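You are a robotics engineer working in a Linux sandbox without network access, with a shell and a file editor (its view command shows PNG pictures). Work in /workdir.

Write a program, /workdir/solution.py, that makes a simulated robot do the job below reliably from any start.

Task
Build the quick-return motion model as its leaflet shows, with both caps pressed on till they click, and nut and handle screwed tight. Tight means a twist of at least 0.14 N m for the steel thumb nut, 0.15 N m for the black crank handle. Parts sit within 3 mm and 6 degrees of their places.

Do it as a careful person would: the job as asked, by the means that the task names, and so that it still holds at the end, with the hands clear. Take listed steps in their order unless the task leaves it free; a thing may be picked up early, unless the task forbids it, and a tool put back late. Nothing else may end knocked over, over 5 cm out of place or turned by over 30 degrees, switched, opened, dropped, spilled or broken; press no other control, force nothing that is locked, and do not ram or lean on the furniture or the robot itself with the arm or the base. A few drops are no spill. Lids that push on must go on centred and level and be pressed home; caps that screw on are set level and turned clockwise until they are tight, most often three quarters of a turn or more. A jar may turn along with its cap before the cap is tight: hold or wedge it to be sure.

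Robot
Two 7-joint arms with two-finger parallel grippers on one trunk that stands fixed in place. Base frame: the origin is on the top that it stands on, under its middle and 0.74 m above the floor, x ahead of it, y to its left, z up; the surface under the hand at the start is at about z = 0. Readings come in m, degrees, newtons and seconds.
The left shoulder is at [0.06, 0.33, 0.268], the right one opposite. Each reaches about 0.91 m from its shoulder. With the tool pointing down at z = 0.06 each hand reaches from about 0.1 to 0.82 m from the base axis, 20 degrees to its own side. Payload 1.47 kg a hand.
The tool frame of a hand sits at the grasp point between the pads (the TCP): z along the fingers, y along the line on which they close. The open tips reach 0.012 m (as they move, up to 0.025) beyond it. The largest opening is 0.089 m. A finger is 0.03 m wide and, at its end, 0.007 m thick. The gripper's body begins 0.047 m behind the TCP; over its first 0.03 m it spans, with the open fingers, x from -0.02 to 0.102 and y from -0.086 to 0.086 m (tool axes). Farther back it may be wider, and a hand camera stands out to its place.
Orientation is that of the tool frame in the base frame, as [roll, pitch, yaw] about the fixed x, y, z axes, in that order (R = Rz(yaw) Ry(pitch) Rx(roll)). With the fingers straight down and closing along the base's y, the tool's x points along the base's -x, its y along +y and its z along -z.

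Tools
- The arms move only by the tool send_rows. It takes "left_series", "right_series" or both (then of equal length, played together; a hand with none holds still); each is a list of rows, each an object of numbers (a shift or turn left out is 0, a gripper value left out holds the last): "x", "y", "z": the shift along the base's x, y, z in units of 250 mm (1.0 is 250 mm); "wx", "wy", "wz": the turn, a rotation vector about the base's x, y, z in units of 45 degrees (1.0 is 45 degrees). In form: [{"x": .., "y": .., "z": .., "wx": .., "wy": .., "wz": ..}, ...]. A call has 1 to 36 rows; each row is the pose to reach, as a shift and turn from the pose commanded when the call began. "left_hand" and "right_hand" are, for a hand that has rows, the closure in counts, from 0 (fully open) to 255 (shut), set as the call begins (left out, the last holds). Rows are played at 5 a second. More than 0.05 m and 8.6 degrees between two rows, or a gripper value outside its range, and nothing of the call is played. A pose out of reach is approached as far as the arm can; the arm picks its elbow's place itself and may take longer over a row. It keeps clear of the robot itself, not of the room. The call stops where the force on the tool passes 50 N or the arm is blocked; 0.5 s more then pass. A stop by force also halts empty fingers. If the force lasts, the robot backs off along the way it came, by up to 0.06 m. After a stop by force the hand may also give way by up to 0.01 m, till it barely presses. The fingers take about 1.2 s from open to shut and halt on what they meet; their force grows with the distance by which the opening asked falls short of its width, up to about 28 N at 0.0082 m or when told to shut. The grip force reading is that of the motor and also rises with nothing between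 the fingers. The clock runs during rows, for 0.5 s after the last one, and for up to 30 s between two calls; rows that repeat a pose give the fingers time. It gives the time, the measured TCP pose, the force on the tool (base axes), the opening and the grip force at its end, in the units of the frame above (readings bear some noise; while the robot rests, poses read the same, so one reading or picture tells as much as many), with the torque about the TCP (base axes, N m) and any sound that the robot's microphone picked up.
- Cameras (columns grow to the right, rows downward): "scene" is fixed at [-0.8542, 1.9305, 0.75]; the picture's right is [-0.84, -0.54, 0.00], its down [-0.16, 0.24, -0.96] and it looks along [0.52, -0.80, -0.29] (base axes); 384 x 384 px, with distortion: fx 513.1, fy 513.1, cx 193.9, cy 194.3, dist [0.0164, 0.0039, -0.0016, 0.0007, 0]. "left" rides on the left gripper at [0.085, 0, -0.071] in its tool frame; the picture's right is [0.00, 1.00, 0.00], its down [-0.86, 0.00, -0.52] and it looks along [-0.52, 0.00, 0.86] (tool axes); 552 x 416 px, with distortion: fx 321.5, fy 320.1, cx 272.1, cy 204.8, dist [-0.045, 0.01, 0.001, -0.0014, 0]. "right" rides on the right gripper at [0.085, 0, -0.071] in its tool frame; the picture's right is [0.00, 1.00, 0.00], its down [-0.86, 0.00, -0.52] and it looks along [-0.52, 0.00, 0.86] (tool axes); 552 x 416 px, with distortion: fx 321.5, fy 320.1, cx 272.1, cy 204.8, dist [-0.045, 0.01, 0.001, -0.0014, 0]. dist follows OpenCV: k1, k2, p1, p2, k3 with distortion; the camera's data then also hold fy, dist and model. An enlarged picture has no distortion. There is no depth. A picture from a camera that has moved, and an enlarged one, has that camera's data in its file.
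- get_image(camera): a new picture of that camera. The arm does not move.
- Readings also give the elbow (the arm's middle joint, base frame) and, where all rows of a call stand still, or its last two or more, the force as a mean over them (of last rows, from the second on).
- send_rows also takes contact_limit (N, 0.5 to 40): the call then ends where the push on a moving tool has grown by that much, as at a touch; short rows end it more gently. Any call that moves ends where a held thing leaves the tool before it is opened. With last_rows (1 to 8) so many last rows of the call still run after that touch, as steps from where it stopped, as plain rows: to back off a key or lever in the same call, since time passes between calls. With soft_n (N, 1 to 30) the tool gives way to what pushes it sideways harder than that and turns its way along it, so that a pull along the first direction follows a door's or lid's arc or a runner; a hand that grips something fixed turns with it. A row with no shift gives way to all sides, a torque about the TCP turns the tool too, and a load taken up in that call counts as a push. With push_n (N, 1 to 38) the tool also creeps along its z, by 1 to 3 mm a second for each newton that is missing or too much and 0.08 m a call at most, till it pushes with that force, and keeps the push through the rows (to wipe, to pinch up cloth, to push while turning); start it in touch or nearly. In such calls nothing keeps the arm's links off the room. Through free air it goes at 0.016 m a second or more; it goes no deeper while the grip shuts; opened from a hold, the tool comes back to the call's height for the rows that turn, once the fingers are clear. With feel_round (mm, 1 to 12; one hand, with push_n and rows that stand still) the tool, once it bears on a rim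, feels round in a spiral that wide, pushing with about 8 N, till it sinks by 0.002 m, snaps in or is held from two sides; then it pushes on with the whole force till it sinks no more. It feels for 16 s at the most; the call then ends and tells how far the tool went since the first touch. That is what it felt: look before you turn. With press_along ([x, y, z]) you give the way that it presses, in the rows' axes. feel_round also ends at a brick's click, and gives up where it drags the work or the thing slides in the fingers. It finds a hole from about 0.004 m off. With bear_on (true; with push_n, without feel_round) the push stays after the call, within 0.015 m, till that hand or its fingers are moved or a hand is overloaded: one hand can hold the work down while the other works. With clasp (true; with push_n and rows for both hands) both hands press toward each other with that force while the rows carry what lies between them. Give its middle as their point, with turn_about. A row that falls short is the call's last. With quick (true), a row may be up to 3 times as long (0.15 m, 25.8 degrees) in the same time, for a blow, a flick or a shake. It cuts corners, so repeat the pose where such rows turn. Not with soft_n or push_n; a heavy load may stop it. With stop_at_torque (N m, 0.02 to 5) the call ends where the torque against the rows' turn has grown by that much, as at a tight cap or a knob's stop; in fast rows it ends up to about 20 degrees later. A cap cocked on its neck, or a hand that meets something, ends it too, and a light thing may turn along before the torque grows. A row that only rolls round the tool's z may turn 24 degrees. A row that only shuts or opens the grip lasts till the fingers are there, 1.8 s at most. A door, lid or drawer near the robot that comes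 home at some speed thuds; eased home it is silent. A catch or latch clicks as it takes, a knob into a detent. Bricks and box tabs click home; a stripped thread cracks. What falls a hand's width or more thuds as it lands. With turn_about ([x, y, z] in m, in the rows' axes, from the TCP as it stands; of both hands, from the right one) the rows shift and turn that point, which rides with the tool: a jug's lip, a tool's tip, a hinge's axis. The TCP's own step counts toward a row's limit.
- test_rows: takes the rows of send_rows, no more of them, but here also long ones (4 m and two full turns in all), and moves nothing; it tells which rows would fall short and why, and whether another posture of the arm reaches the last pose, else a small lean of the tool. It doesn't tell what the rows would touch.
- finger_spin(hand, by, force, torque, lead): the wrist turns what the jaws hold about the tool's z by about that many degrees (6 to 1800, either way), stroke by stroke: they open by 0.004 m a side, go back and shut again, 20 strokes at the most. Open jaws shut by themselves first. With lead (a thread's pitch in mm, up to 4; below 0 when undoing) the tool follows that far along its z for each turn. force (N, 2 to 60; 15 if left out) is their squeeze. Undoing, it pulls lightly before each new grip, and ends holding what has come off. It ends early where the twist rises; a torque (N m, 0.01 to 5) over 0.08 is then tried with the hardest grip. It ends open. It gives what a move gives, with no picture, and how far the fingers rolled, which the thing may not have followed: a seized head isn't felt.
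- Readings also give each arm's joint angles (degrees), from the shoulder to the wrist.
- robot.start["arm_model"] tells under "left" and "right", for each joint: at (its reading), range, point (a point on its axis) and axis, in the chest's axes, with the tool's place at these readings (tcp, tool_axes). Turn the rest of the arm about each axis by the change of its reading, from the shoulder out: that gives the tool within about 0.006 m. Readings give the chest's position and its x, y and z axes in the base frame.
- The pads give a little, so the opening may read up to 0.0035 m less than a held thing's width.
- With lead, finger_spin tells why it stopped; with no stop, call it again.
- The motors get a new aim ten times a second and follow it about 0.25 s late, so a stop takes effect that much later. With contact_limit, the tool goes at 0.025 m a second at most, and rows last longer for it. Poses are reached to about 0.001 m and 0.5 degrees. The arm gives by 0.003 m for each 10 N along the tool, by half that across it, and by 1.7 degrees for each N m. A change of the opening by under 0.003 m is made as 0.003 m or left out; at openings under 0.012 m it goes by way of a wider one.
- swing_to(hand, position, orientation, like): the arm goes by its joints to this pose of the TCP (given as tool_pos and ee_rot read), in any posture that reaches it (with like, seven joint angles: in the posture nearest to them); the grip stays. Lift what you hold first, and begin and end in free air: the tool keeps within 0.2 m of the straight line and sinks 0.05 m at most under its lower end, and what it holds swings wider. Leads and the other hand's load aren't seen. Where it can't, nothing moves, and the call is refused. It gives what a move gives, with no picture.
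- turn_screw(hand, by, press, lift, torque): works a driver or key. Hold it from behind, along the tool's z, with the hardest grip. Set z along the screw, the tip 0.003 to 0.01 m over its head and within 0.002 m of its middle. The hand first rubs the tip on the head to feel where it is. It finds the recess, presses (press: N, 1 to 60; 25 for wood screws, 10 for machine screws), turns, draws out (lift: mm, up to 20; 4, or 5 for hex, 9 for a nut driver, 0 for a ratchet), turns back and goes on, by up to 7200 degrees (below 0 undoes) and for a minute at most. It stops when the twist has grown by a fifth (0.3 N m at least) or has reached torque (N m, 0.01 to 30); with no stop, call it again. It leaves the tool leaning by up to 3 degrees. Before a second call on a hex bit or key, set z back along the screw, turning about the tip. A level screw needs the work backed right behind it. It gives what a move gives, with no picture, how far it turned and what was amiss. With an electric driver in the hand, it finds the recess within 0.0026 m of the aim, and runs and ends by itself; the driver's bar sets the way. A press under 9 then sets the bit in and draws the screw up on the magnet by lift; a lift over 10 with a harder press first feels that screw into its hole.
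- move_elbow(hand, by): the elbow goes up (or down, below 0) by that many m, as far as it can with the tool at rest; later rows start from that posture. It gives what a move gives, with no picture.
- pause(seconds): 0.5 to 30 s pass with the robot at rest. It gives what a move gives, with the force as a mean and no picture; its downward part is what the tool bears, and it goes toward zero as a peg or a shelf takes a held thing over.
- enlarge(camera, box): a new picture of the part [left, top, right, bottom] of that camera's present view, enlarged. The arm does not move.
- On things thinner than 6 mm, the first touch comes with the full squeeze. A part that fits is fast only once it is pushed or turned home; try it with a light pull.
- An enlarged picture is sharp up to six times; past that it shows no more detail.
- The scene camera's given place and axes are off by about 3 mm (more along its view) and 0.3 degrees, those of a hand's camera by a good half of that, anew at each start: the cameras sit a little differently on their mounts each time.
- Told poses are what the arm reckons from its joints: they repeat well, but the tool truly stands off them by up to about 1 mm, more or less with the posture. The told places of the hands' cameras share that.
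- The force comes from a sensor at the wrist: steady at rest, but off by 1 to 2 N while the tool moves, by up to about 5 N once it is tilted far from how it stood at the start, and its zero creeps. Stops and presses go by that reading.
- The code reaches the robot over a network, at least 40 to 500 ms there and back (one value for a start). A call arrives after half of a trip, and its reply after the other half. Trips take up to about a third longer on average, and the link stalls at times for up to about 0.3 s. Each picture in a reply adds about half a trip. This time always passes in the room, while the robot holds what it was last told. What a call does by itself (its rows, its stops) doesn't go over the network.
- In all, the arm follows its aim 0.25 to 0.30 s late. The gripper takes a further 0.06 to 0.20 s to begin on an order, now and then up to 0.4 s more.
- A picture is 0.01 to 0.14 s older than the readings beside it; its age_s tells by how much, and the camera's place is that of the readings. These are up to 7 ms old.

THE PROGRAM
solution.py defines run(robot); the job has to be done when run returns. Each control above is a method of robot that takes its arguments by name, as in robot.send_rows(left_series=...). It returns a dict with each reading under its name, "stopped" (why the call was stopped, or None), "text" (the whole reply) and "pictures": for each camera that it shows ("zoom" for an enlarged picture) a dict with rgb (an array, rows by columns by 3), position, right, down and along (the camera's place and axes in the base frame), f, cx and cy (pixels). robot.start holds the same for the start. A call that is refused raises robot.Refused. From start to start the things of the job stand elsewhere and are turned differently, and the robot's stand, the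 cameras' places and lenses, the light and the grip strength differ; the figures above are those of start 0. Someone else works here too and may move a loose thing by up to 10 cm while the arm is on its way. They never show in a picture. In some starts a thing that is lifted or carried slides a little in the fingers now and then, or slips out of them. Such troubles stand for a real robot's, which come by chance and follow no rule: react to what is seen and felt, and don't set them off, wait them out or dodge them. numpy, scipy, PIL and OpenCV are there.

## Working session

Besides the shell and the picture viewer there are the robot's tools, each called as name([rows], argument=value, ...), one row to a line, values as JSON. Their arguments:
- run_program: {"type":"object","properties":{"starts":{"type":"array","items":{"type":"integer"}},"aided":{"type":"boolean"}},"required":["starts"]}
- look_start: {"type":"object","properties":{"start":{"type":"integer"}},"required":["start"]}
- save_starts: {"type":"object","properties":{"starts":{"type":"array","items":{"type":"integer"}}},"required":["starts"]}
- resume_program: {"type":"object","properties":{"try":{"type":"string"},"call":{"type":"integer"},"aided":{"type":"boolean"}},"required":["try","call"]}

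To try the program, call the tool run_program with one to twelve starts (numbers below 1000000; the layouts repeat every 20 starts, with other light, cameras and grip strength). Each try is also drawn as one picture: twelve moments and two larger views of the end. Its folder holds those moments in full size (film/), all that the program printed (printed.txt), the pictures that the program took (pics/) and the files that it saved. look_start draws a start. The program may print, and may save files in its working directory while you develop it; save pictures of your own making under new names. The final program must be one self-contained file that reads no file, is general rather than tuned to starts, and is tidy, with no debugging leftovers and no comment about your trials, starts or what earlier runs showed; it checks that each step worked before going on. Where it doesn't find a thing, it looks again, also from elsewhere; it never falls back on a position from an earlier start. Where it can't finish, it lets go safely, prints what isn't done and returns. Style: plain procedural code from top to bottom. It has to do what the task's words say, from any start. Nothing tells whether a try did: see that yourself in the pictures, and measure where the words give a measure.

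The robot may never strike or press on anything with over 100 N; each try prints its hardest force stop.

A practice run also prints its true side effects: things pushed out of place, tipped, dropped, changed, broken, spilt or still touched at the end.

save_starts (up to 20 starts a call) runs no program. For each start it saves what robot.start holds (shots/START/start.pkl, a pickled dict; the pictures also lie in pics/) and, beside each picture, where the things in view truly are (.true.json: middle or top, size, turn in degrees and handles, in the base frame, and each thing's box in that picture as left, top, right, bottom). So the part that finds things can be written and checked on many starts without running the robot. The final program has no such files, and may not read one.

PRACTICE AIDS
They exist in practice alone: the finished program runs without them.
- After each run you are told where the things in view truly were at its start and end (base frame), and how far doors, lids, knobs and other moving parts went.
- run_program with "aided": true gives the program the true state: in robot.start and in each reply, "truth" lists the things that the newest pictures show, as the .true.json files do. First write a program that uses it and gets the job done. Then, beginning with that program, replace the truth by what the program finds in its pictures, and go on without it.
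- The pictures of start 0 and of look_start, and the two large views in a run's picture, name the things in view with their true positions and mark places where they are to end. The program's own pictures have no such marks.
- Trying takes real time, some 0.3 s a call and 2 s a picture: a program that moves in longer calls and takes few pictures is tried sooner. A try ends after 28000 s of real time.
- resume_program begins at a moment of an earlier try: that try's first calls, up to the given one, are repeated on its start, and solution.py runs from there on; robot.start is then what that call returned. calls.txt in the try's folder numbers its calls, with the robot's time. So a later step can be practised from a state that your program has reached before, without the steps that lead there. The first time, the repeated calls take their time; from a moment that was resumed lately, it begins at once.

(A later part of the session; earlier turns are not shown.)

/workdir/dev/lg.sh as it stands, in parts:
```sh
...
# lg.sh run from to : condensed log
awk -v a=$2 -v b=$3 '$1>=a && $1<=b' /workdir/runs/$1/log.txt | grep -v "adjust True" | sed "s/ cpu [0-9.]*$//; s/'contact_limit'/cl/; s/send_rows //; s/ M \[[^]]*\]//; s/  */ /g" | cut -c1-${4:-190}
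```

```bash
cd /workdir && awk '$1>=636 && $1<=865' runs/036_start63/log.txt | sed "s/ cpu [0-9.]*$//; s/  */ /g" | cut -c1-210 | grep -v "adjust True" | head -110; grep -n "hardest\|74" runs/036_start63/log.txt | grep -i "hardest\|stops" | cut -c1-420
```

```text
 636 1292 true_pose e0.68 d [-0.1 1. 2. ] [ 1. -0.4 0. ] err [0.5 0.7 1.5] tilt 1/0 arm [0]
 636 1292 seated True e0.65 d [-0. 0.4 0. ] truth vs seat err [ 0.6 -0.3 -0.4] tilt 0/0
 636 1292 STEP curved arrow 0
 637 1296 . swing_to {'hand': 'right'} | {'stops so far': '1, the hardest at 74 N'} at [ 399. -247.7 126. ] F [-0.4, 0.7, 0.1] M [-0.08, -0.02, -0.03] w 88.8 rot [179.9, -20.9, 13.8] 
 640 1300 . swing_to {'hand': 'right'} | {'stops so far': '1, the hardest at 74 N'} at [ 464.2 -232.8 134.3] F [-0.1, 0.4, -1.2] M [-0.06, 0.01, 0.0] w 88.8 rot [-179.9, 10.9, 13.8] 
 642 1300 inspect curved arrow True [ 443.4 -237.4 14.4] s0.73 err [0.4 0.6 0.4] tilt 0/0
 642 1300 plan right cost 0.78 open +18 pitch 0 lean 0 yaw -7 at [-11. -62.2 1.5]
 643 1308 . swing_to {'hand': 'right'} | {'stops so far': '1, the hardest at 74 N'} at [ 451.2 -231.1 81. ] F [-0.4, 0.4, -0.9] M [-0.05, -0.06, 0.01] w 88.8 rot [179.8, -0.2, -6.5] 
 645 1311 . send_rows {'right_hand': 161} | {'stops so far': '1, the hardest at 74 N'} at [ 450.9 -231.5 80.5] F [-0.4, 0.4, -0.7] M [-0.05, -0.06, 0.0] w 32.8 rot [179.8, -0.2, -6.4] 
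 646 1312 . swing_to {'hand': 'right'} | {'stops so far': '1, the hardest at 74 N'} at [ 450.9 -231.5 80.5] F [-0.3, 0.4, -0.7] M [-0.05, -0.04, 0.01] w 32.8 rot [179.8, -0.2, -6.4] 
 647 1315 . send_rows {'contact_limit': 5} | {'stops so far': '1, the hardest at 74 N'} at [ 450.5 -231.6 41.8] F [-0.6, 0.4, -0.6] M [-0.05, -0.07, 0.01] w 32.8 rot [179.9, -0.6, -6.4] 
 648 1317 . send_rows {'contact_limit': 5} | {'stops so far': '1, the hardest at 74 N'} at [ 450.7 -231.3 35.1] F [-0.5, 0.3, -0.7] M [-0.02, -0.05, 0.0] w 32.8 rot [179.9, -0.6, -6.4] 
 648 1317 advance left -0.3 F [-0.5 0.3 -0.7] off [-0.63, -0.07]
 649 1319 . send_rows {'right_hand': 255} | {'stops so far': '1, the hardest at 74 N'} at [ 450.6 -231.4 35.1] F [-0.6, 0.3, -0.6] M [-0.02, -0.06, 0.01] w 14.8 rot [179.9, -0.6, -6.4] 
 649 1319 grip True w 14.8/14.6
 650 1321 . send_rows {} | {'stops so far': '1, the hardest at 74 N'} at [ 451. -231.7 60.4] F [-0.7, 0.4, -0.9] M [-0.05, -0.08, 0.0] w 14.8 rot [179.9, -0.6, -6.4] 
 651 1323 . send_rows {} | {'stops so far': '1, the hardest at 74 N'} at [ 451.1 -231.8 115.6] F [-0.6, 0.4, -1.2] M [-0.06, -0.08, 0.0] w 14.8 rot [179.9, -0.6, -6.4] 
 652 1323 load e0.69 d [-0.04, -0.02, -0.13] [-0. -0.2 -0. ] err [0.7 0.1 1. ] tilt 0/0
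 653 1326 . swing_to {'hand': 'right'} | {'stops so far': '1, the hardest at 74 N'} at [ 375.6 -239.4 79.8] F [-0.5, 0.5, -0.9] M [-0.06, -0.07, 0.01] w 14.8 rot [-179.8, -0.2, 14.9] 
 654 1329 . send_rows {'contact_limit': 4} | {'stops so far': '1, the hardest at 74 N'} at [ 375.4 -239.7 42. ] F [-0.6, 0.4, -0.8] M [-0.04, -0.06, 0.01] w 14.8 rot [-179.8, -0.2, 14.9] 
 655 1331 . send_rows {'contact_limit': 4} | {'stops so far': '1, the hardest at 74 N'} at [ 375.3 -239.3 35.4] F [-0.4, 0.3, -1.0] M [-0.04, -0.07, 0.02] w 14.8 rot [-179.8, -0.2, 14.9] 
 655 1331 advance left 0.8 F [-0.4 0.3 -1. ] off [0.43, 0.04]
 656 1333 . send_rows {'right_hand': 179} | {'stops so far': '1, the hardest at 74 N'} at [ 375.3 -239.2 35.4] F [-0.4, 0.3, -0.7] M [-0.04, -0.04, 0.01] w 26.0 rot [179.8, -0.1, 14.9] 
 657 1334 . send_rows {} | {'stops so far': '1, the hardest at 74 N'} at [ 374.9 -239.3 43.6] F [-0.4, 0.3, -1.0] M [-0.04, -0.06, 0.0] w 26.0 rot [179.7, -0.1, 14.9] 
 658 1336 . send_rows {} | {'stops so far': '1, the hardest at 74 N'} at [ 374.7 -238.6 88.3] F [-0.2, 0.4, -0.9] M [-0.05, -0.02, 0.02] w 26.0 rot [179.7, -0.2, 14.9] 
 659 1338 . send_rows {'right_hand': 0} | {'stops so far': '1, the hardest at 74 N'} at [ 375.1 -238.8 87.8] F [-0.2, 0.5, -0.8] M [-0.07, -0.01, 0.01] w 88.8 rot [179.7, -0.1, 14.9] 
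 659 1338 put_down True [ 375.1 -238.8 87.8] lean 0
 659 1338 REFUSED swing_to it found no way there; nothing moved
 660 1339 . swing_to {'hand': 'right'} | {'stops so far': '1, the hardest at 74 N'} at [ 375. -239. 122.4] F [-0.4, 0.5, -0.8] M [-0.06, -0.05, 0.01] w 88.8 rot [179.7, -0.2, 14.9] 
 660 1339 REFUSED swing_to it found no way there; nothing moved
 660 1339 TRAVEL FAILED right [ 375. -239. 122.4] -> [ 328.6 -239.1 128.4] lean 21 yaw -16
 661 1342 . swing_to {'hand': 'right'} | {'stops so far': '1, the hardest at 74 N'} at [ 340.4 -285.2 127.8] F [-0.1, 0.8, -0.1] M [-0.08, 0.03, -0.03] w 88.8 rot [-179.9, -21.1, 43.8] 
 664 1346 . swing_to {'hand': 'right'} | {'stops so far': '1, the hardest at 74 N'} at [ 393.9 -246.7 135.6] F [-0.3, 0.5, -1.4] M [-0.07, 0.0, 0.03] w 88.8 rot [180.0, 11.3, 14.2] 
 666 1346 inspect curved arrow True [ 369.7 -247.9 13.2] s0.74 err [-0.3 0.1 -0.8] tilt 0/0
 666 1346 plan right cost 0.90 open +18 pitch 0 lean 0 yaw 14 at [-11. -62.2 2.5]
 667 1354 . swing_to {'hand': 'right'} | {'stops so far': '1, the hardest at 74 N'} at [ 375.9 -239.6 80.6] F [-0.6, 0.5, -0.7] M [-0.06, -0.07, 0.01] w 88.8 rot [-179.9, 0.0, 14.0] 
 669 1356 . send_rows {'right_hand': 161} | {'stops so far': '1, the hardest at 74 N'} at [ 375.9 -239.6 80.5] F [-0.3, 0.5, -0.7] M [-0.06, -0.04, 0.01] w 33.2 rot [-179.9, 0.0, 14.1] 
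 670 1357 . swing_to {'hand': 'right'} | {'stops so far': '1, the hardest at 74 N'} at [ 375.9 -239.6 80.6] F [-0.3, 0.4, -0.5] M [-0.05, -0.04, 0.01] w 33.2 rot [-179.9, 0.0, 14.1] 
 671 1360 . send_rows {'contact_limit': 5} | {'stops so far': '1, the hardest at 74 N'} at [ 375.4 -239.1 40.9] F [-0.4, 0.3, -0.7] M [-0.03, -0.04, 0.01] w 33.2 rot [-179.9, 0.0, 14.1] 
 672 1362 . send_rows {'contact_limit': 5} | {'stops so far': '1, the hardest at 74 N'} at [ 375.7 -238.9 35.3] F [-0.4, 0.4, -0.6] M [-0.04, -0.04, 0.01] w 33.2 rot [-179.9, 0.0, 14.1] 
 672 1362 advance left 0.0 F [-0.4 0.4 -0.6] off [0.58, 0.23]
 673 1364 . send_rows {'right_hand': 255} | {'stops so far': '1, the hardest at 74 N'} at [ 375.8 -238.9 35.4] F [-0.4, 0.4, -0.6] M [-0.04, -0.05, 0.01] w 14.8 rot [-179.9, 0.0, 14.1] 
 673 1364 grip True w 14.8/14.6
 674 1366 . send_rows {} | {'stops so far': '1, the hardest at 74 N'} at [ 375.8 -239.1 60.2] F [-0.6, 0.2, -0.9] M [-0.02, -0.07, 0.01] w 14.8 rot [-179.9, 0.0, 14.1] 
 675 1368 . send_rows {} | {'stops so far': '1, the hardest at 74 N'} at [ 374.9 -239.3 115.8] F [-0.5, 0.3, -1.0] M [-0.03, -0.06, 0.01] w 14.8 rot [-179.9, 0.0, 14.0] 
 676 1368 load e0.70 d [-0.02, -0.07, -0.18] [-0. -0. -0.1] err [-0.3 0.2 -0.1] tilt 0/0
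 677 1370 . swing_to {'hand': 'right'} | {'stops so far': '1, the hardest at 74 N'} at [ 376.7 -239.1 80.7] F [-0.7, 0.5, -0.7] M [-0.08, -0.08, 0.02] w 14.8 rot [-179.9, 0.0, 14.8] 
 678 1373 . send_rows {'contact_limit': 4} | {'stops so far': '1, the hardest at 74 N'} at [ 376.2 -238.8 43.9] F [-0.2, 0.2, -0.9] M [-0.01, -0.02, 0.01] w 14.8 rot [-179.9, 0.0, 14.8] 
 679 1376 . send_rows {'contact_limit': 4} | {'stops so far': '1, the hardest at 74 N'} at [ 376.1 -238.7 36. ] F [-0.4, 0.2, -0.7] M [-0.02, -0.06, 0.02] w 14.8 rot [-179.9, 0.0, 14.8] 
 679 1376 advance left 0.1 F [-0.4 0.2 -0.7] off [0.04, 0.37]
 680 1377 . send_rows {'right_hand': 179} | {'stops so far': '1, the hardest at 74 N'} at [ 376. -238.7 36. ] F [-0.4, 0.3, -0.5] M [-0.03, -0.05, 0.02] w 26.0 rot [-179.9, 0.0, 14.8] 
 681 1379 . send_rows {} | {'stops so far': '1, the hardest at 74 N'} at [ 376.3 -238.9 44.3] F [-0.3, 0.2, -0.8] M [-0.03, -0.03, 0.01] w 26.0 rot [-179.9, 0.0, 14.8] 
 682 1380 . send_rows {} | {'stops so far': '1, the hardest at 74 N'} at [ 375.9 -239. 88.6] F [-0.6, 0.4, -0.9] M [-0.05, -0.07, 0.02] w 26.0 rot [-179.9, 0.0, 14.8] 
 683 1382 . send_rows {'right_hand': 0} | {'stops so far': '1, the hardest at 74 N'} at [ 376.3 -238.9 89.1] F [-0.5, 0.4, -0.7] M [-0.05, -0.06, 0.01] w 88.8 rot [-179.9, 0.0, 14.8] 
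 683 1382 put_down True [ 376.3 -238.9 89.1] lean 0
 684 1385 . swing_to {'hand': 'right'} | {'stops so far': '1, the hardest at 74 N'} at [ 339.5 -284.3 126.9] F [-0.3, 0.6, 0.2] M [-0.08, 0.0, -0.02] w 88.8 rot [-179.9, -21.0, 44.0] 
 687 1389 . swing_to {'hand': 'right'} | {'stops so far': '1, the hardest at 74 N'} at [ 393.8 -246.8 135.4] F [-0.5, 0.4, -1.3] M [-0.06, -0.02, 0.02] w 88.8 rot [180.0, 11.1, 14.1] 
 689 1389 inspect curved arrow True [ 370.2 -247.3 12.7] s0.76 err [ 0.2 -0.3 -1.3] tilt 0/0
 689 1389 plan right cost 1.92 open +18 pitch 0 lean 0 yaw 15 at [-11. -62.2 2.5]
 690 1396 . swing_to {'hand': 'right'} | {'stops so far': '1, the hardest at 74 N'} at [ 375.9 -238.6 79.8] F [-0.2, 0.5, -0.6] M [-0.06, -0.03, 0.01] w 88.8 rot [-179.9, -0.1, 14.5] 
 692 1399 . send_rows {'right_hand': 161} | {'stops so far': '1, the hardest at 74 N'} at [ 375.8 -238.7 79.7] F [-0.3, 0.6, -0.7] M [-0.07, -0.04, 0.0] w 32.8 rot [-179.9, -0.1, 14.5] 
 693 1400 . swing_to {'hand': 'right'} | {'stops so far': '1, the hardest at 74 N'} at [ 375.8 -238.7 79.7] F [-0.3, 0.5, -0.7] M [-0.06, -0.04, 0.0] w 32.8 rot [-179.9, -0.1, 14.5] 
 694 1403 . send_rows {'contact_limit': 5} | {'stops so far': '1, the hardest at 74 N'} at [ 375.6 -238.9 41. ] F [-0.3, 0.4, -0.6] M [-0.05, -0.03, 0.01] w 32.8 rot [-179.9, 0.0, 14.5] 
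 695 1405 . send_rows {'contact_limit': 5} | {'stops so far': '1, the hardest at 74 N'} at [ 375.5 -239. 34.1] F [-0.5, 0.3, -0.8] M [-0.03, -0.05, 0.01] w 32.8 rot [-179.9, 0.0, 14.5] 
 695 1405 advance left -0.7 F [-0.5 0.3 -0.8] off [0.36, -0.39]
 696 1406 . send_rows {'right_hand': 255} | {'stops so far': '1, the hardest at 74 N'} at [ 375.5 -239. 34.2] F [-0.5, 0.3, -0.7] M [-0.03, -0.06, 0.02] w 14.8 rot [-179.9, -0.1, 14.5] 
 696 1406 grip True w 14.8/14.6
 697 1409 . send_rows {} | {'stops so far': '1, the hardest at 74 N'} at [ 375.8 -238.7 59.3] F [-0.3, 0.3, -0.9] M [-0.02, -0.04, 0.01] w 14.8 rot [-179.9, -0.1, 14.5] 
 698 1411 . send_rows {} | {'stops so far': '1, the hardest at 74 N'} at [ 374.7 -238.5 114.8] F [-0.4, 0.4, -1.2] M [-0.06, -0.06, 0.01] w 14.8 rot [-179.9, -0.1, 14.5] 
 699 1411 load e0.70 d [0.32, -0.16, -1.03] [-0.2 0.1 0.3] err [-0.7 0.2 -0.5] tilt 0/0
 700 1414 . swing_to {'hand': 'left'} | {'stops so far': '1, the hardest at 74 N'} at [219.4 620.2 320.5] F [-0.3, 0.3, -0.2] M [-0.04, -0.08, 0.01] w 88.8 rot [179.9, 0.1, 60.9] 
 701 1417 . swing_to {'hand': 'right'} | {'stops so far': '1, the hardest at 74 N'} at [300.6 344.5 79.6] F [-0.2, 0.5, -1.0] M [-0.06, -0.04, -0.01] w 14.8 rot [-180.0, -0.1, 129.4] 
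 702 1420 . send_rows {'contact_limit': 4} | {'stops so far': '1, the hardest at 74 N'} at [300.4 343.6 42.1] F [-0.4, 0.1, -1.0] M [0.01, -0.06, 0.01] w 14.8 rot [-180.0, 0.0, 129.4] 
 703 1422 . send_rows {'contact_limit': 4} | {'stops so far': '1, the hardest at 74 N'} at [300.4 343.5 34.9] F [-0.4, 0.0, -1.2] M [0.02, -0.04, 0.01] w 14.8 rot [-180.0, 0.0, 129.4] 
 703 1422 advance left 0.4 F [-0.4 0. -1.2] off [0.28, -0.17]
 704 1424 . send_rows {'right_hand': 179} | {'stops so far': '1, the hardest at 74 N'} at [300.4 343.5 35. ] F [-0.3, 0.0, -1.0] M [0.02, -0.03, 0.01] w 26.0 rot [-180.0, 0.0, 129.4] 
 705 1425 . send_rows {} | {'stops so far': '1, the hardest at 74 N'} at [300.6 343.4 42.7] F [-0.5, 0.3, -0.8] M [-0.02, -0.06, 0.0] w 26.0 rot [-180.0, 0.0, 129.4] 
 706 1427 . send_rows {} | {'stops so far': '1, the hardest at 74 N'} at [300.5 344.2 87.5] F [-0.5, 0.2, -1.1] M [-0.02, -0.07, 0.02] w 26.0 rot [-180.0, 0.0, 129.4] 
 707 1429 . send_rows {'right_hand': 0} | {'stops so far': '1, the hardest at 74 N'} at [300.6 344.3 87.5] F [-0.5, 0.4, -1.0] M [-0.04, -0.06, 0.02] w 88.8 rot [-180.0, 0.0, 129.4] 
 707 1429 put_down True [300.6 344.3 87.5] lean 0
 708 1432 . swing_to {'hand': 'right'} | {'stops so far': '1, the hardest at 74 N'} at [ 399.6 -340.6 319.7] F [-0.2, 0.2, -0.9] M [-0.02, -0.02, 0.02] w 88.8 rot [-179.9, -0.2, -1.6] 
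 709 1434 . swing_to {'hand': 'left'} | {'stops so far': '1, the hardest at 74 N'} at [300.5 343.5 136.4] F [-0.2, 1.0, 0.2] M [-0.15, -0.06, 0.0] w 88.8 rot [-179.8, -5.0, 3.2] 
 712 1437 . swing_to {'hand': 'left'} | {'stops so far': '1, the hardest at 74 N'} at [323.9 362.7 136.1] F [-0.5, 0.4, 0.1] M [-0.05, -0.11, 0.03] w 88.8 rot [-179.8, 11.1, 63.4] 
 713 1437 inspect curved arrow True [308.7 341.8 13.8] s0.70 err [-1.3 -0.2 -0.2] tilt 0/0
 713 1437 plan left cost 0.92 open +18 pitch 0 lean 0 yaw -51 at [-11. -62.2 1.5]
 714 1447 . swing_to {'hand': 'left'} | {'stops so far': '1, the hardest at 74 N'} at [298.2 343.3 79.9] F [-0.1, 0.5, 0.4] M [-0.06, -0.02, 0.0] w 88.8 rot [180.0, 0.1, -51.5] 
 716 1449 . send_rows {'left_hand': 161} | {'stops so far': '1, the hardest at 74 N'} at [298.4 343.3 80. ] F [-0.2, 0.4, 0.2] M [-0.05, -0.04, 0.0] w 32.8 rot [180.0, 0.0, -51.4] 
 717 1450 . swing_to {'hand': 'left'} | {'stops so far': '1, the hardest at 74 N'} at [298.4 343.3 80. ] F [-0.1, 0.3, 0.3] M [-0.05, -0.04, 0.0] w 32.8 rot [180.0, 0.0, -51.4] 
 718 1453 . send_rows {'contact_limit': 5} | {'stops so far': '1, the hardest at 74 N'} at [298.7 343.4 40.8] F [-0.2, 0.4, 0.2] M [-0.07, -0.06, 0.02] w 32.8 rot [179.9, 0.0, -51.4] 
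 719 1455 . send_rows {'contact_limit': 5} | {'stops so far': '1, the hardest at 74 N'} at [298.6 343.2 34.7] F [-0.2, 0.6, 0.1] M [-0.1, -0.04, 0.01] w 32.8 rot [180.0, 0.0, -51.4] 
 719 1455 advance left 0.0 F [-0.2 0.6 0.1] off [-0.24, -0.2]
 720 1457 . send_rows {'left_hand': 255} | {'stops so far': '1, the hardest at 74 N'} at [298.6 343.2 34.7] F [-0.2, 0.5, 0.1] M [-0.08, -0.04, 0.01] w 14.8 rot [180.0, 0.0, -51.4] 
 720 1457 grip True w 14.8/14.6
 721 1460 . send_rows {} | {'stops so far': '1, the hardest at 74 N'} at [298.8 342.9 59.2] F [-0.3, 0.3, -0.3] M [-0.04, -0.05, 0.01] w 14.8 rot [180.0, 0.0, -51.4] 
 722 1461 . send_rows {} | {'stops so far': '1, the hardest at 74 N'} at [298.5 343.1 114.8] F [-0.2, 0.5, -0.1] M [-0.07, -0.04, 0.0] w 14.8 rot [180.0, 0.0, -51.4] 
 723 1461 load e0.70 d [-0.03, 0.02, 0.19] [ 0. -0.1 -0. ] err [-0.5 0.6 -0.4] tilt 0/0
 724 1464 . swing_to {'hand': 'left'} | {'stops so far': '1, the hardest at 74 N'} at [302.8 335.4 80.4] F [-0.3, 0.3, 0.1] M [-0.04, -0.06, 0.01] w 14.8 rot [-179.8, 0.0, 2.6] 
 725 1467 . send_rows {'contact_limit': 4} | {'stops so far': '1, the hardest at 74 N'} at [302.8 335.5 43.5] F [-0.1, 0.2, 0.2] M [-0.03, -0.02, 0.01] w 14.8 rot [-179.8, 0.0, 2.6] 
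 726 1470 . send_rows {'contact_limit': 4} | {'stops so far': '1, the hardest at 74 N'} at [302.7 335.4 35.2] F [-0.2, 0.2, -0.1] M [-0.02, -0.05, 0.0] w 14.8 rot [-179.8, 0.0, 2.6] 
 726 1470 advance left -0.1 F [-0.2 0.2 -0.1] off [-0.24, 0.34]
 727 1472 . send_rows {'left_hand': 179} | {'stops so far': '1, the hardest at 74 N'} at [302.6 335.4 35.2] F [-0.1, 0.2, 0.0] M [-0.03, -0.04, 0.02] w 26.0 rot [-179.8, 0.0, 2.6] 
 728 1473 . send_rows {} | {'stops so far': '1, the hardest at 74 N'} at [302.4 335.3 42.9] F [-0.3, 0.5, -0.1] M [-0.07, -0.07, 0.02] w 26.0 rot [-179.8, 0.0, 2.6] 
 729 1474 . send_rows {} | {'stops so far': '1, the hardest at 74 N'} at [302.5 334.6 88. ] F [-0.4, -0.2, -0.4] M [0.01, -0.08, 0.02] w 26.0 rot [-179.8, -0.1, 2.6] 
 730 1477 . send_rows {'left_hand': 0} | {'stops so far': '1, the hardest at 74 N'} at [302.6 335.1 87.9] F [-0.1, 0.4, -0.3] M [-0.06, -0.03, 0.01] w 88.8 rot [-179.8, 0.0, 2.7] 
< truncated lines 105-292 >
...} at [450.8 187.9  33.5] F [-0.2, 0.4, 0.3] M [-0.05, -0.06, 0.01] w 32.4 rot [-179.8, -0.3, -19.3] 
506: 787 1585    . send_rows {'contact_limit': 5} |  {'stops so far': '1, the hardest at 74 N'} at [450.8 187.5  27.7] F [0.0, 0.3, 0.1] M [-0.04, -0.02, 0.02] w 32.4 rot [-179.8, -0.3, -19.3] 
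508: 788 1587    . send_rows {'left_hand': 255} |  {'stops so far': '1, the hardest at 74 N'} at [450.8 187.7  26.9] F [0.1, 0.4, 0.1] M [-0.07, 0.0, 0.01] w 14.8 rot [-179.8, -0.3, -19.3] 
510: 789 1590    . send_rows {} |  {'stops so far': '1, the hardest at 74 N'} at [450.3 188.   52.3] F [0.1, 0.5, 0.0] M [-0.06, 0.0, 0.01] w 14.8 rot [-179.8, -0.3, -19.3] 
511: 790 1591    . send_rows {} |  {'stops so far': '1, the hardest at 74 N'} at [450.1 188.6 107.7] F [0.0, 0.4, 0.0] M [-0.05, -0.02, 0.01] w 14.8 rot [179.9, 0.0, -19.3] 
513: 792 1594    . swing_to {'hand': 'left'} |  {'stops so far': '1, the hardest at 74 N'} at [ 449.9 -107.8   72.1] F [-0.6, 0.4, -0.8] M [-0.06, -0.1, 0.02] w 14.8 rot [180.0, 0.3, -47.5] 
514: 793 1597    . send_rows {'contact_limit': 4} |  {'stops so far': '1, the hardest at 74 N'} at [ 450.5 -107.3   35.9] F [-0.2, 0.5, 0.1] M [-0.06, -0.05, 0.02] w 14.8 rot [179.9, 0.0, -47.5] 
515: 794 1600    . send_rows {'contact_limit': 4} |  {'stops so far': '1, the hardest at 74 N'} at [ 450.2 -107.3   27.1] F [-0.2, 0.5, 0.3] M [-0.07, -0.06, 0.01] w 14.8 rot [179.9, -0.1, -47.6] 
517: 795 1601    . send_rows {'left_hand': 179} |  {'stops so far': '1, the hardest at 74 N'} at [ 450.2 -107.3   27.1] F [-0.1, 0.5, 0.4] M [-0.06, -0.04, 0.01] w 26.0 rot [179.9, 0.0, -47.6] 
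518: 796 1602    . send_rows {} |  {'stops so far': '1, the hardest at 74 N'} at [ 449.9 -106.9   35.3] F [0.0, 0.3, 0.3] M [-0.04, -0.02, 0.01] w 26.0 rot [179.9, 0.0, -47.5] 
519: 797 1604    . send_rows {} |  {'stops so far': '1, the hardest at 74 N'} at [ 449.8 -106.5   81. ] F [0.0, 0.5, -0.1] M [-0.08, -0.02, 0.01] w 26.0 rot [179.9, -0.1, -47.6] 
520: 798 1606    . send_rows {'left_hand': 0} |  {'stops so far': '1, the hardest at 74 N'} at [ 449.9 -106.4   80.6] F [0.0, 0.4, -0.1] M [-0.06, -0.01, 0.01] w 88.8 rot [179.9, 0.0, -47.5] 
522: 799 1609    . swing_to {'hand': 'left'} |  {'stops so far': '1, the hardest at 74 N'} at [400.3 340.1 320. ] F [-0.1, 0.4, 0.1] M [-0.07, -0.04, 0.0] w 88.8 rot [179.9, 0.2, 1.5] 
523: 800 1612    . swing_to {'hand': 'right'} |  {'stops so far': '1, the hardest at 74 N'} at [ 424.2 -128.   119.2] F [-0.6, -0.3, -0.1] M [0.06, -0.06, 0.01] w 88.8 rot [-179.9, -20.9, 28.7] 
524: 802 1614    . swing_to {'hand': 'right'} |  {'stops so far': '1, the hardest at 74 N'} at [482.7 -95.4 126.6] F [-0.8, -0.2, -1.2] M [0.01, -0.07, 0.02] w 88.8 rot [180.0, 11.1, 28.9] 
527: 804 1628    . swing_to {'hand': 'right'} |  {'stops so far': '1, the hardest at 74 N'} at [ 451.6 -107.1   72.2] F [-0.7, -0.2, -0.5] M [0.05, -0.09, 0.01] w 88.8 rot [180.0, 0.1, -47.9] 
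528: 806 1631    . send_rows {'right_hand': 161} |  {'stops so far': '1, the hardest at 74 N'} at [ 451.6 -107.4   72. ] F [-0.7, -0.4, -0.6] M [0.07, -0.09, 0.01] w 33.2 rot [180.0, 0.1, -47.8] 
529: 807 1632    . swing_to {'hand': 'right'} |  {'stops so far': '1, the hardest at 74 N'} at [ 451.5 -106.1   71.9] F [-0.8, -0.4, -0.4] M [0.07, -0.11, 0.02] w 33.2 rot [180.0, 0.1, -47.8] 
531: 808 1635    . send_rows {'contact_limit': 5} |  {'stops so far': '1, the hardest at 74 N'} at [ 451.7 -106.2   33.1] F [-0.7, -0.4, -0.6] M [0.07, -0.1, 0.01] w 33.2 rot [180.0, 0.1, -47.8] 
532: 809 1637    . send_rows {'contact_limit': 5} |  {'stops so far': '1, the hardest at 74 N'} at [ 451.7 -106.2   27.3] F [-0.9, -0.7, -0.8] M [0.11, -0.12, 0.01] w 33.2 rot [180.0, 0.1, -47.8] 
534: 810 1638    . send_rows {'right_hand': 255} |  {'stops so far': '1, the hardest at 74 N'} at [ 451.6 -106.2   27.2] F [-0.8, -0.5, -0.7] M [0.1, -0.11, 0.01] w 14.8 rot [180.0, 0.1, -47.8] 
536: 811 1641    . send_rows {} |  {'stops so far': '1, the hardest at 74 N'} at [ 451.8 -106.5   52.4] F [-0.9, -0.4, -0.9] M [0.09, -0.13, 0.01] w 14.8 rot [180.0, 0.1, -47.8] 
537: 812 1643    . send_rows {} |  {'stops so far': '1, the hardest at 74 N'} at [ 451.6 -106.5  107.1] F [-0.8, -0.5, -0.8] M [0.09, -0.1, 0.01] w 14.8 rot [180.0, 0.1, -47.8] 
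539: 814 1646    . swing_to {'hand': 'right'} |  {'stops so far': '1, the hardest at 74 N'} at [ 457.  -116.8   72.1] F [-0.7, -0.5, -0.8] M [0.08, -0.09, 0.02] w 14.8 rot [179.9, 0.1, 28.8] 
540: 815 1649    . send_rows {'contact_limit': 4} |  {'stops so far': '1, the hardest at 74 N'} at [ 457.6 -117.4   35.6] F [-0.7, -0.5, -0.8] M [0.08, -0.08, 0.02] w 14.8 rot [179.8, 0.2, 28.7] 
541: 816 1652    . send_rows {'contact_limit': 4} |  {'stops so far': '1, the hardest at 74 N'} at [ 457.6 -117.3   27.8] F [-0.7, -0.1, -0.7] M [0.02, -0.09, 0.03] w 14.8 rot [179.9, 0.1, 28.7] 
543: 817 1653    . send_rows {'right_hand': 179} |  {'stops so far': '1, the hardest at 74 N'} at [ 457.5 -117.3   27.8] F [-0.6, -0.3, -0.4] M [0.03, -0.07, 0.02] w 26.0 rot [179.9, 0.1, 29.2] 
544: 818 1655    . send_rows {} |  {'stops so far': '1, the hardest at 74 N'} at [ 457.2 -117.5   36.1] F [-0.7, -0.2, -0.8] M [0.04, -0.08, 0.01] w 26.0 rot [179.9, 0.1, 29.2] 
545: 819 1656    . send_rows {} |  {'stops so far': '1, the hardest at 74 N'} at [ 457.5 -116.7   81.1] F [-0.6, -0.3, -0.7] M [0.04, -0.06, 0.01] w 26.0 rot [179.8, 0.1, 29.2] 
546: 820 1658    . send_rows {'right_hand': 0} |  {'stops so far': '1, the hardest at 74 N'} at [ 457.6 -116.7   80.7] F [-0.5, -0.4, -0.8] M [0.06, -0.06, 0.01] w 88.4 rot [179.8, 0.1, 29.2] 
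548: 821 1660    . swing_to {'hand': 'right'} |  {'stops so far': '1, the hardest at 74 N'} at [ 417.2 -125.7  119.5] F [-0.6, -0.1, 0.0] M [0.03, -0.06, 0.0] w 88.4 rot [-179.7, -20.9, 29.6] 
549: 824 1663    . swing_to {'hand': 'right'} |  {'stops so far': '1, the hardest at 74 N'} at [475.3 -91.8 127.6] F [-0.8, -0.2, -1.2] M [0.02, -0.08, 0.01] w 88.4 rot [-179.9, 11.0, 29.8] 
552: 827 1676    . swing_to {'hand': 'right'} |  {'stops so far': '1, the hardest at 74 N'} at [ 457.8 -117.6   72.4] F [-0.7, -0.2, -0.7] M [0.04, -0.09, 0.02] w 88.4 rot [-180.0, 0.0, 29.4] 
553: 829 1678    . send_rows {'right_hand': 161} |  {'stops so far': '1, the hardest at 74 N'} at [ 458.1 -117.1   72.4] F [-0.8, -0.3, -0.7] M [0.06, -0.1, 0.01] w 32.4 rot [179.9, 0.0, 29.4] 
554: 830 1679    . swing_to {'hand': 'right'} |  {'stops so far': '1, the hardest at 74 N'} at [ 458.3 -118.1   72.4] F [-0.7, -0.3, -0.8] M [0.05, -0.09, 0.01] w 32.4 rot [179.9, 0.0, 29.4] 
556: 831 1682    . send_rows {'contact_limit': 5} |  {'stops so far': '1, the hardest at 74 N'} at [ 458.1 -118.    32.8] F [-0.7, -0.1, -0.7] M [0.02, -0.09, 0.01] w 32.4 rot [179.9, 0.0, 29.4] 
557: 832 1684    . send_rows {'contact_limit': 5} |  {'stops so far': '1, the hardest at 74 N'} at [ 458.2 -117.5   27.3] F [-0.5, -0.3, -0.7] M [0.05, -0.05, 0.0] w 32.4 rot [179.9, 0.0, 29.4] 
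559: 833 1686    . send_rows {'right_hand': 255} |  {'stops so far': '1, the hardest at 74 N'} at [ 458.1 -117.4   27.1] F [-0.5, -0.2, -0.6] M [0.05, -0.06, 0.01] w 14.8 rot [179.9, 0.0, 29.4] 
561: 834 1689    . send_rows {} |  {'stops so far': '1, the hardest at 74 N'} at [ 457.8 -117.8   52.2] F [-0.6, -0.4, -0.9] M [0.06, -0.06, 0.01] w 14.8 rot [179.9, -0.1, 29.4] 
562: 835 1690    . send_rows {} |  {'stops so far': '1, the hardest at 74 N'} at [ 458.4 -117.8  107. ] F [-0.5, -0.5, -0.8] M [0.07, -0.05, 0.02] w 14.8 rot [179.9, 0.0, 29.4] 
564: 837 1692    . swing_to {'hand': 'right'} |  {'stops so far': '1, the hardest at 74 N'} at [309.2 -97.2  72.3] F [-0.8, -0.2, -1.0] M [0.02, -0.1, 0.02] w 14.8 rot [179.8, 0.0, 43.9] 
565: 838 1695    . send_rows {'contact_limit': 4} | row 10 (right hand): TOUCH {'stops so far': '1, the hardest at 74 N'} at [310.  -97.6  42.9] F [-0.4, -0.2, -0.5] M [0.03, -0.03, 0.01] w 14.8 rot [179.8, 0.0, 43.8] 
567: 839 1697    . send_rows {'right_hand': 179} |  {'stops so far': '1, the hardest at 74 N'} at [310.1 -97.6  42.8] F [-0.4, -0.1, -0.6] M [0.03, -0.04, 0.01] w 26.0 rot [179.8, 0.0, 44.3] 
568: 840 1698    . send_rows {} |  {'stops so far': '1, the hardest at 74 N'} at [310.1 -97.5  51.2] F [-0.8, -0.4, -0.8] M [0.07, -0.09, 0.01] w 26.0 rot [179.8, -0.1, 44.3] 
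569: 841 1700    . send_rows {} |  {'stops so far': '1, the hardest at 74 N'} at [309.5 -97.3  96.7] F [-0.6, -0.1, -0.8] M [0.03, -0.06, 0.01] w 26.0 rot [179.8, -0.1, 44.3] 
570: 842 1702    . send_rows {'right_hand': 0} |  {'stops so far': '1, the hardest at 74 N'} at [309.5 -97.5  95.9] F [-0.6, -0.2, -0.9] M [0.04, -0.06, 0.01] w 88.8 rot [179.8, 0.0, 44.3] 
572: 843 1704    . swing_to {'hand': 'right'} |  {'stops so far': '1, the hardest at 74 N'} at [ 275.3 -117.4  134.8] F [-0.4, 0.1, 0.3] M [0.0, -0.01, -0.01] w 88.8 rot [180.0, -21.0, 44.9] 
573: 846 1707    . swing_to {'hand': 'right'} |  {'stops so far': '1, the hardest at 74 N'} at [323.4 -69.3 142.4] F [-0.8, -0.2, -1.2] M [0.01, -0.07, 0.02] w 88.8 rot [-179.9, 11.2, 44.9] 
575: 849 1712    . swing_to {'hand': 'right'} |  {'stops so far': '1, the hardest at 74 N'} at [304.4 -88.  315.6] F [-1.0, 0.4, 0.4] M [-0.04, -0.05, -0.02] w 88.8 rot [179.7, -31.2, 0.1] 
576: 856 1718    . swing_to {'hand': 'right'} |  {'stops so far': '1, the hardest at 74 N'} at [ 256.1 -112.1  139. ] F [-0.6, 0.2, 0.3] M [-0.02, -0.02, -0.02] w 88.8 rot [180.0, -20.8, 13.3] 
577: 859 1721    . swing_to {'hand': 'right'} |  {'stops so far': '1, the hardest at 74 N'} at [317.4 -86.9 147. ] F [-0.8, -0.3, -1.0] M [0.03, -0.09, 0.02] w 88.8 rot [179.9, 11.0, 43.5] 
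579: 862 1726    . swing_to {'hand': 'right'} |  {'stops so far': '1, the hardest at 74 N'} at [ 276.2 -119.5  127.8] F [-0.6, 0.1, 0.5] M [0.0, -0.02, 0.0] w 88.8 rot [180.0, -21.1, 9.8] 
580: 865 1730    . swing_to {'hand': 'right'} |  {'stops so far': '1, the hardest at 74 N'} at [337.9 -98.3 134.8] F [-0.6, -0.2, -1.0] M [0.03, -0.06, 0.01] w 88.8 rot [-179.9, 10.9, 39.6] 
582: 868 1735    . swing_to {'hand': 'right'} |  {'stops so far': '1, the hardest at 74 N'} at [ 277.9 -126.1  135. ] F [-0.4, 0.0, 0.3] M [0.01, 0.01, -0.01] w 88.8 rot [179.9, -21.1, 43.1] 
583: 871 1738    . swing_to {'hand': 'right'} |  {'stops so far': '1, the hardest at 74 N'} at [327.4 -80.  142.2] F [-0.7, -0.2, -1.0] M [0.02, -0.07, 0.03] w 88.8 rot [-179.7, 11.0, 43.2] 
585: 874 1743    . swing_to {'hand': 'right'} |  {'stops so far': '1, the hardest at 74 N'} at [ 342.8 -338.2  315.9] F [-0.8, 0.7, 0.4] M [-0.07, -0.04, -0.05] w 88.8 rot [179.8, -31.0, 0.1] 
586: 881 1748    . swing_to {'hand': 'right'} |  {'stops so far': '1, the hardest at 74 N'} at [343.2 -77.  315.6] F [-0.6, 0.3, 0.6] M [-0.01, 0.02, -0.02] w 88.8 rot [179.9, -30.8, 0.0] 
587: 888 1753    . swing_to {'hand': 'left'} |  {'stops so far': '1, the hardest at 74 N'} at [343.6 201.5 315.4] F [-1.2, 1.6, 0.6] M [-0.21, -0.13, -0.11] w 88.8 rot [179.9, -31.0, 0.0] 
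588: 895 1759    . swing_to {'hand': 'left'} |  {'stops so far': '1, the hardest at 74 N'} at [343.8 462.4 316.2] F [-1.3, 1.6, 0.6] M [-0.21, -0.15, -0.1] w 88.8 rot [179.9, -30.8, -0.2] 
589: 902 1766    . swing_to {'hand': 'right'} |  {'stops so far': '1, the hardest at 74 N'} at [ 311.3 -117.5  143.3] F [-0.4, -0.1, 0.3] M [0.0, 0.01, 0.0] w 88.8 rot [-180.0, -21.1, 40.2] 
590: 905 1769    . swing_to {'hand': 'right'} |  {'stops so far': '1, the hardest at 74 N'} at [362.8 -73.4 150.6] F [-0.8, -0.2, -1.0] M [0.0, -0.07, 0.01] w 88.8 rot [180.0, 10.9, 40.2] 
592: 908 1773    . swing_to {'hand': 'right'} |  {'stops so far': '1, the hardest at 74 N'} at [ 297.6 -104.8  136.7] F [-0.3, 0.1, 0.6] M [-0.02, 0.03, -0.02] w 88.8 rot [-180.0, -21.1, 43.7] 
593: 911 1776    . swing_to {'hand': 'right'} |  {'stops so far': '1, the hardest at 74 N'} at [346.9 -57.6 144. ] F [-0.6, -0.1, -1.1] M [0.01, -0.05, 0.02] w 88.8 rot [180.0, 10.9, 43.6] 
595: 914 1782    . swing_to {'hand': 'right'} |  {'stops so far': '1, the hardest at 74 N'} at [ 277.5 -125.8  136.2] F [-0.4, -0.1, 0.5] M [0.01, 0.02, 0.01] w 88.8 rot [179.8, -20.9, 43.4] 
596: 917 1785    . swing_to {'hand': 'right'} |  {'stops so far': '1, the hardest at 74 N'} at [325.7 -79.9 143.6] F [-0.5, -0.1, -0.8] M [0.0, -0.04, 0.02] w 88.8 rot [-179.8, 11.0, 43.3] 
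598: 920 1791    . swing_to {'hand': 'right'} |  {'stops so far': '1, the hardest at 74 N'} at [ 261.5 -104.6  125.7] F [-0.5, 0.3, 0.6] M [-0.02, 0.01, -0.01] w 88.8 rot [179.8, -21.0, 14.1] 
599: 923 1794    . swing_to {'hand': 'right'} |  {'stops so far': '1, the hardest at 74 N'} at [322.  -78.9 133.9] F [-0.7, -0.2, -0.8] M [0.03, -0.08, 0.02] w 88.8 rot [-179.9, 10.8, 43.9] 
601: 926 1800    . swing_to {'hand': 'right'} |  {'stops so far': '1, the hardest at 74 N'} at [ 258.6 -375.8  315.8] F [-0.3, 0.5, 1.2] M [-0.09, 0.11, -0.05] w 88.8 rot [179.9, -30.9, 30.0] 
602: 933 1807    . swing_to {'hand': 'left'} |  {'stops so far': '1, the hardest at 74 N'} at [ 258.6 -166.8  315.6] F [-1.0, 1.8, 0.6] M [-0.26, -0.1, -0.15] w 88.8 rot [179.8, -31.2, 30.1] 
603: 940 1812    . swing_to {'hand': 'left'} |  {'stops so far': '1, the hardest at 74 N'} at [258.5  43.9 315.4] F [-1.0, 1.3, 0.5] M [-0.2, -0.12, -0.12] w 88.8 rot [179.7, -31.1, 30.2] 
604: 947 1817    . swing_to {'hand': 'left'} |  {'stops so far': '1, the hardest at 74 N'} at [259.  294.2 315.9] F [-1.1, 1.4, 0.8] M [-0.22, -0.09, -0.11] w 88.8 rot [180.0, -31.0, 30.1] 
605: 954 1823    . swing_to {'hand': 'left'} |  {'stops so far': '1, the hardest at 74 N'} at [258.5 563.6 315.6] F [-0.7, 1.3, 0.4] M [-0.17, -0.08, -0.11] w 88.8 rot [179.8, -31.0, 30.0] 
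606: 961 1830    . swing_to {'hand': 'right'} |  {'stops so far': '1, the hardest at 74 N'} at [ 468.6 -338.9  316.3] F [-1.0, 0.7, 0.4] M [-0.06, -0.05, -0.01] w 88.8 rot [-179.9, -31.1, -30.1] 
607: 968 1834    . swing_to {'hand': 'right'} |  {'stops so far': '1, the hardest at 74 N'} at [ 468.4 -128.7  315.4] F [-0.8, 0.8, 0.6] M [-0.06, -0.03, -0.02] w 88.8 rot [-180.0, -31.2, -29.9] 
608: 975 1840    . swing_to {'hand': 'left'} |  {'stops so far': '1, the hardest at 74 N'} at [468.8  79.8 315.6] F [-1.7, 1.0, 0.3] M [-0.12, -0.22, 0.01] w 88.8 rot [-179.8, -30.9, -30.1] 
609: 982 1845    . swing_to {'hand': 'left'} |  {'stops so far': '1, the hardest at 74 N'} at [468.7 330.6 315.7] F [-1.6, 0.9, 0.2] M [-0.11, -0.2, 0.01] w 88.8 rot [179.6, -31.0, -29.9] 
610: 989 1850    . swing_to {'hand': 'left'} |  {'stops so far': '1, the hardest at 74 N'} at [468.6 600.1 315.3] F [-1.7, 0.8, 0.2] M [-0.1, -0.23, 0.02] w 88.8 rot [179.8, -30.9, -30.0] 
613: 996 1861    . swing_to {'hand': 'left'} |  {'stops so far': '1, the hardest at 74 N'} at [399.9 339.5 319.8] F [-0.5, 0.3, 0.0] M [-0.03, -0.09, 0.0] w 88.8 rot [180.0, -0.1, 1.6] 
614: 997 1863    . swing_to {'hand': 'right'} |  {'stops so far': '1, the hardest at 74 N'} at [ 400.1 -339.8  319.5] F [-0.4, -0.2, -0.2] M [0.03, -0.03, 0.01] w 88.8 rot [179.8, -0.2, -1.6] 
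```

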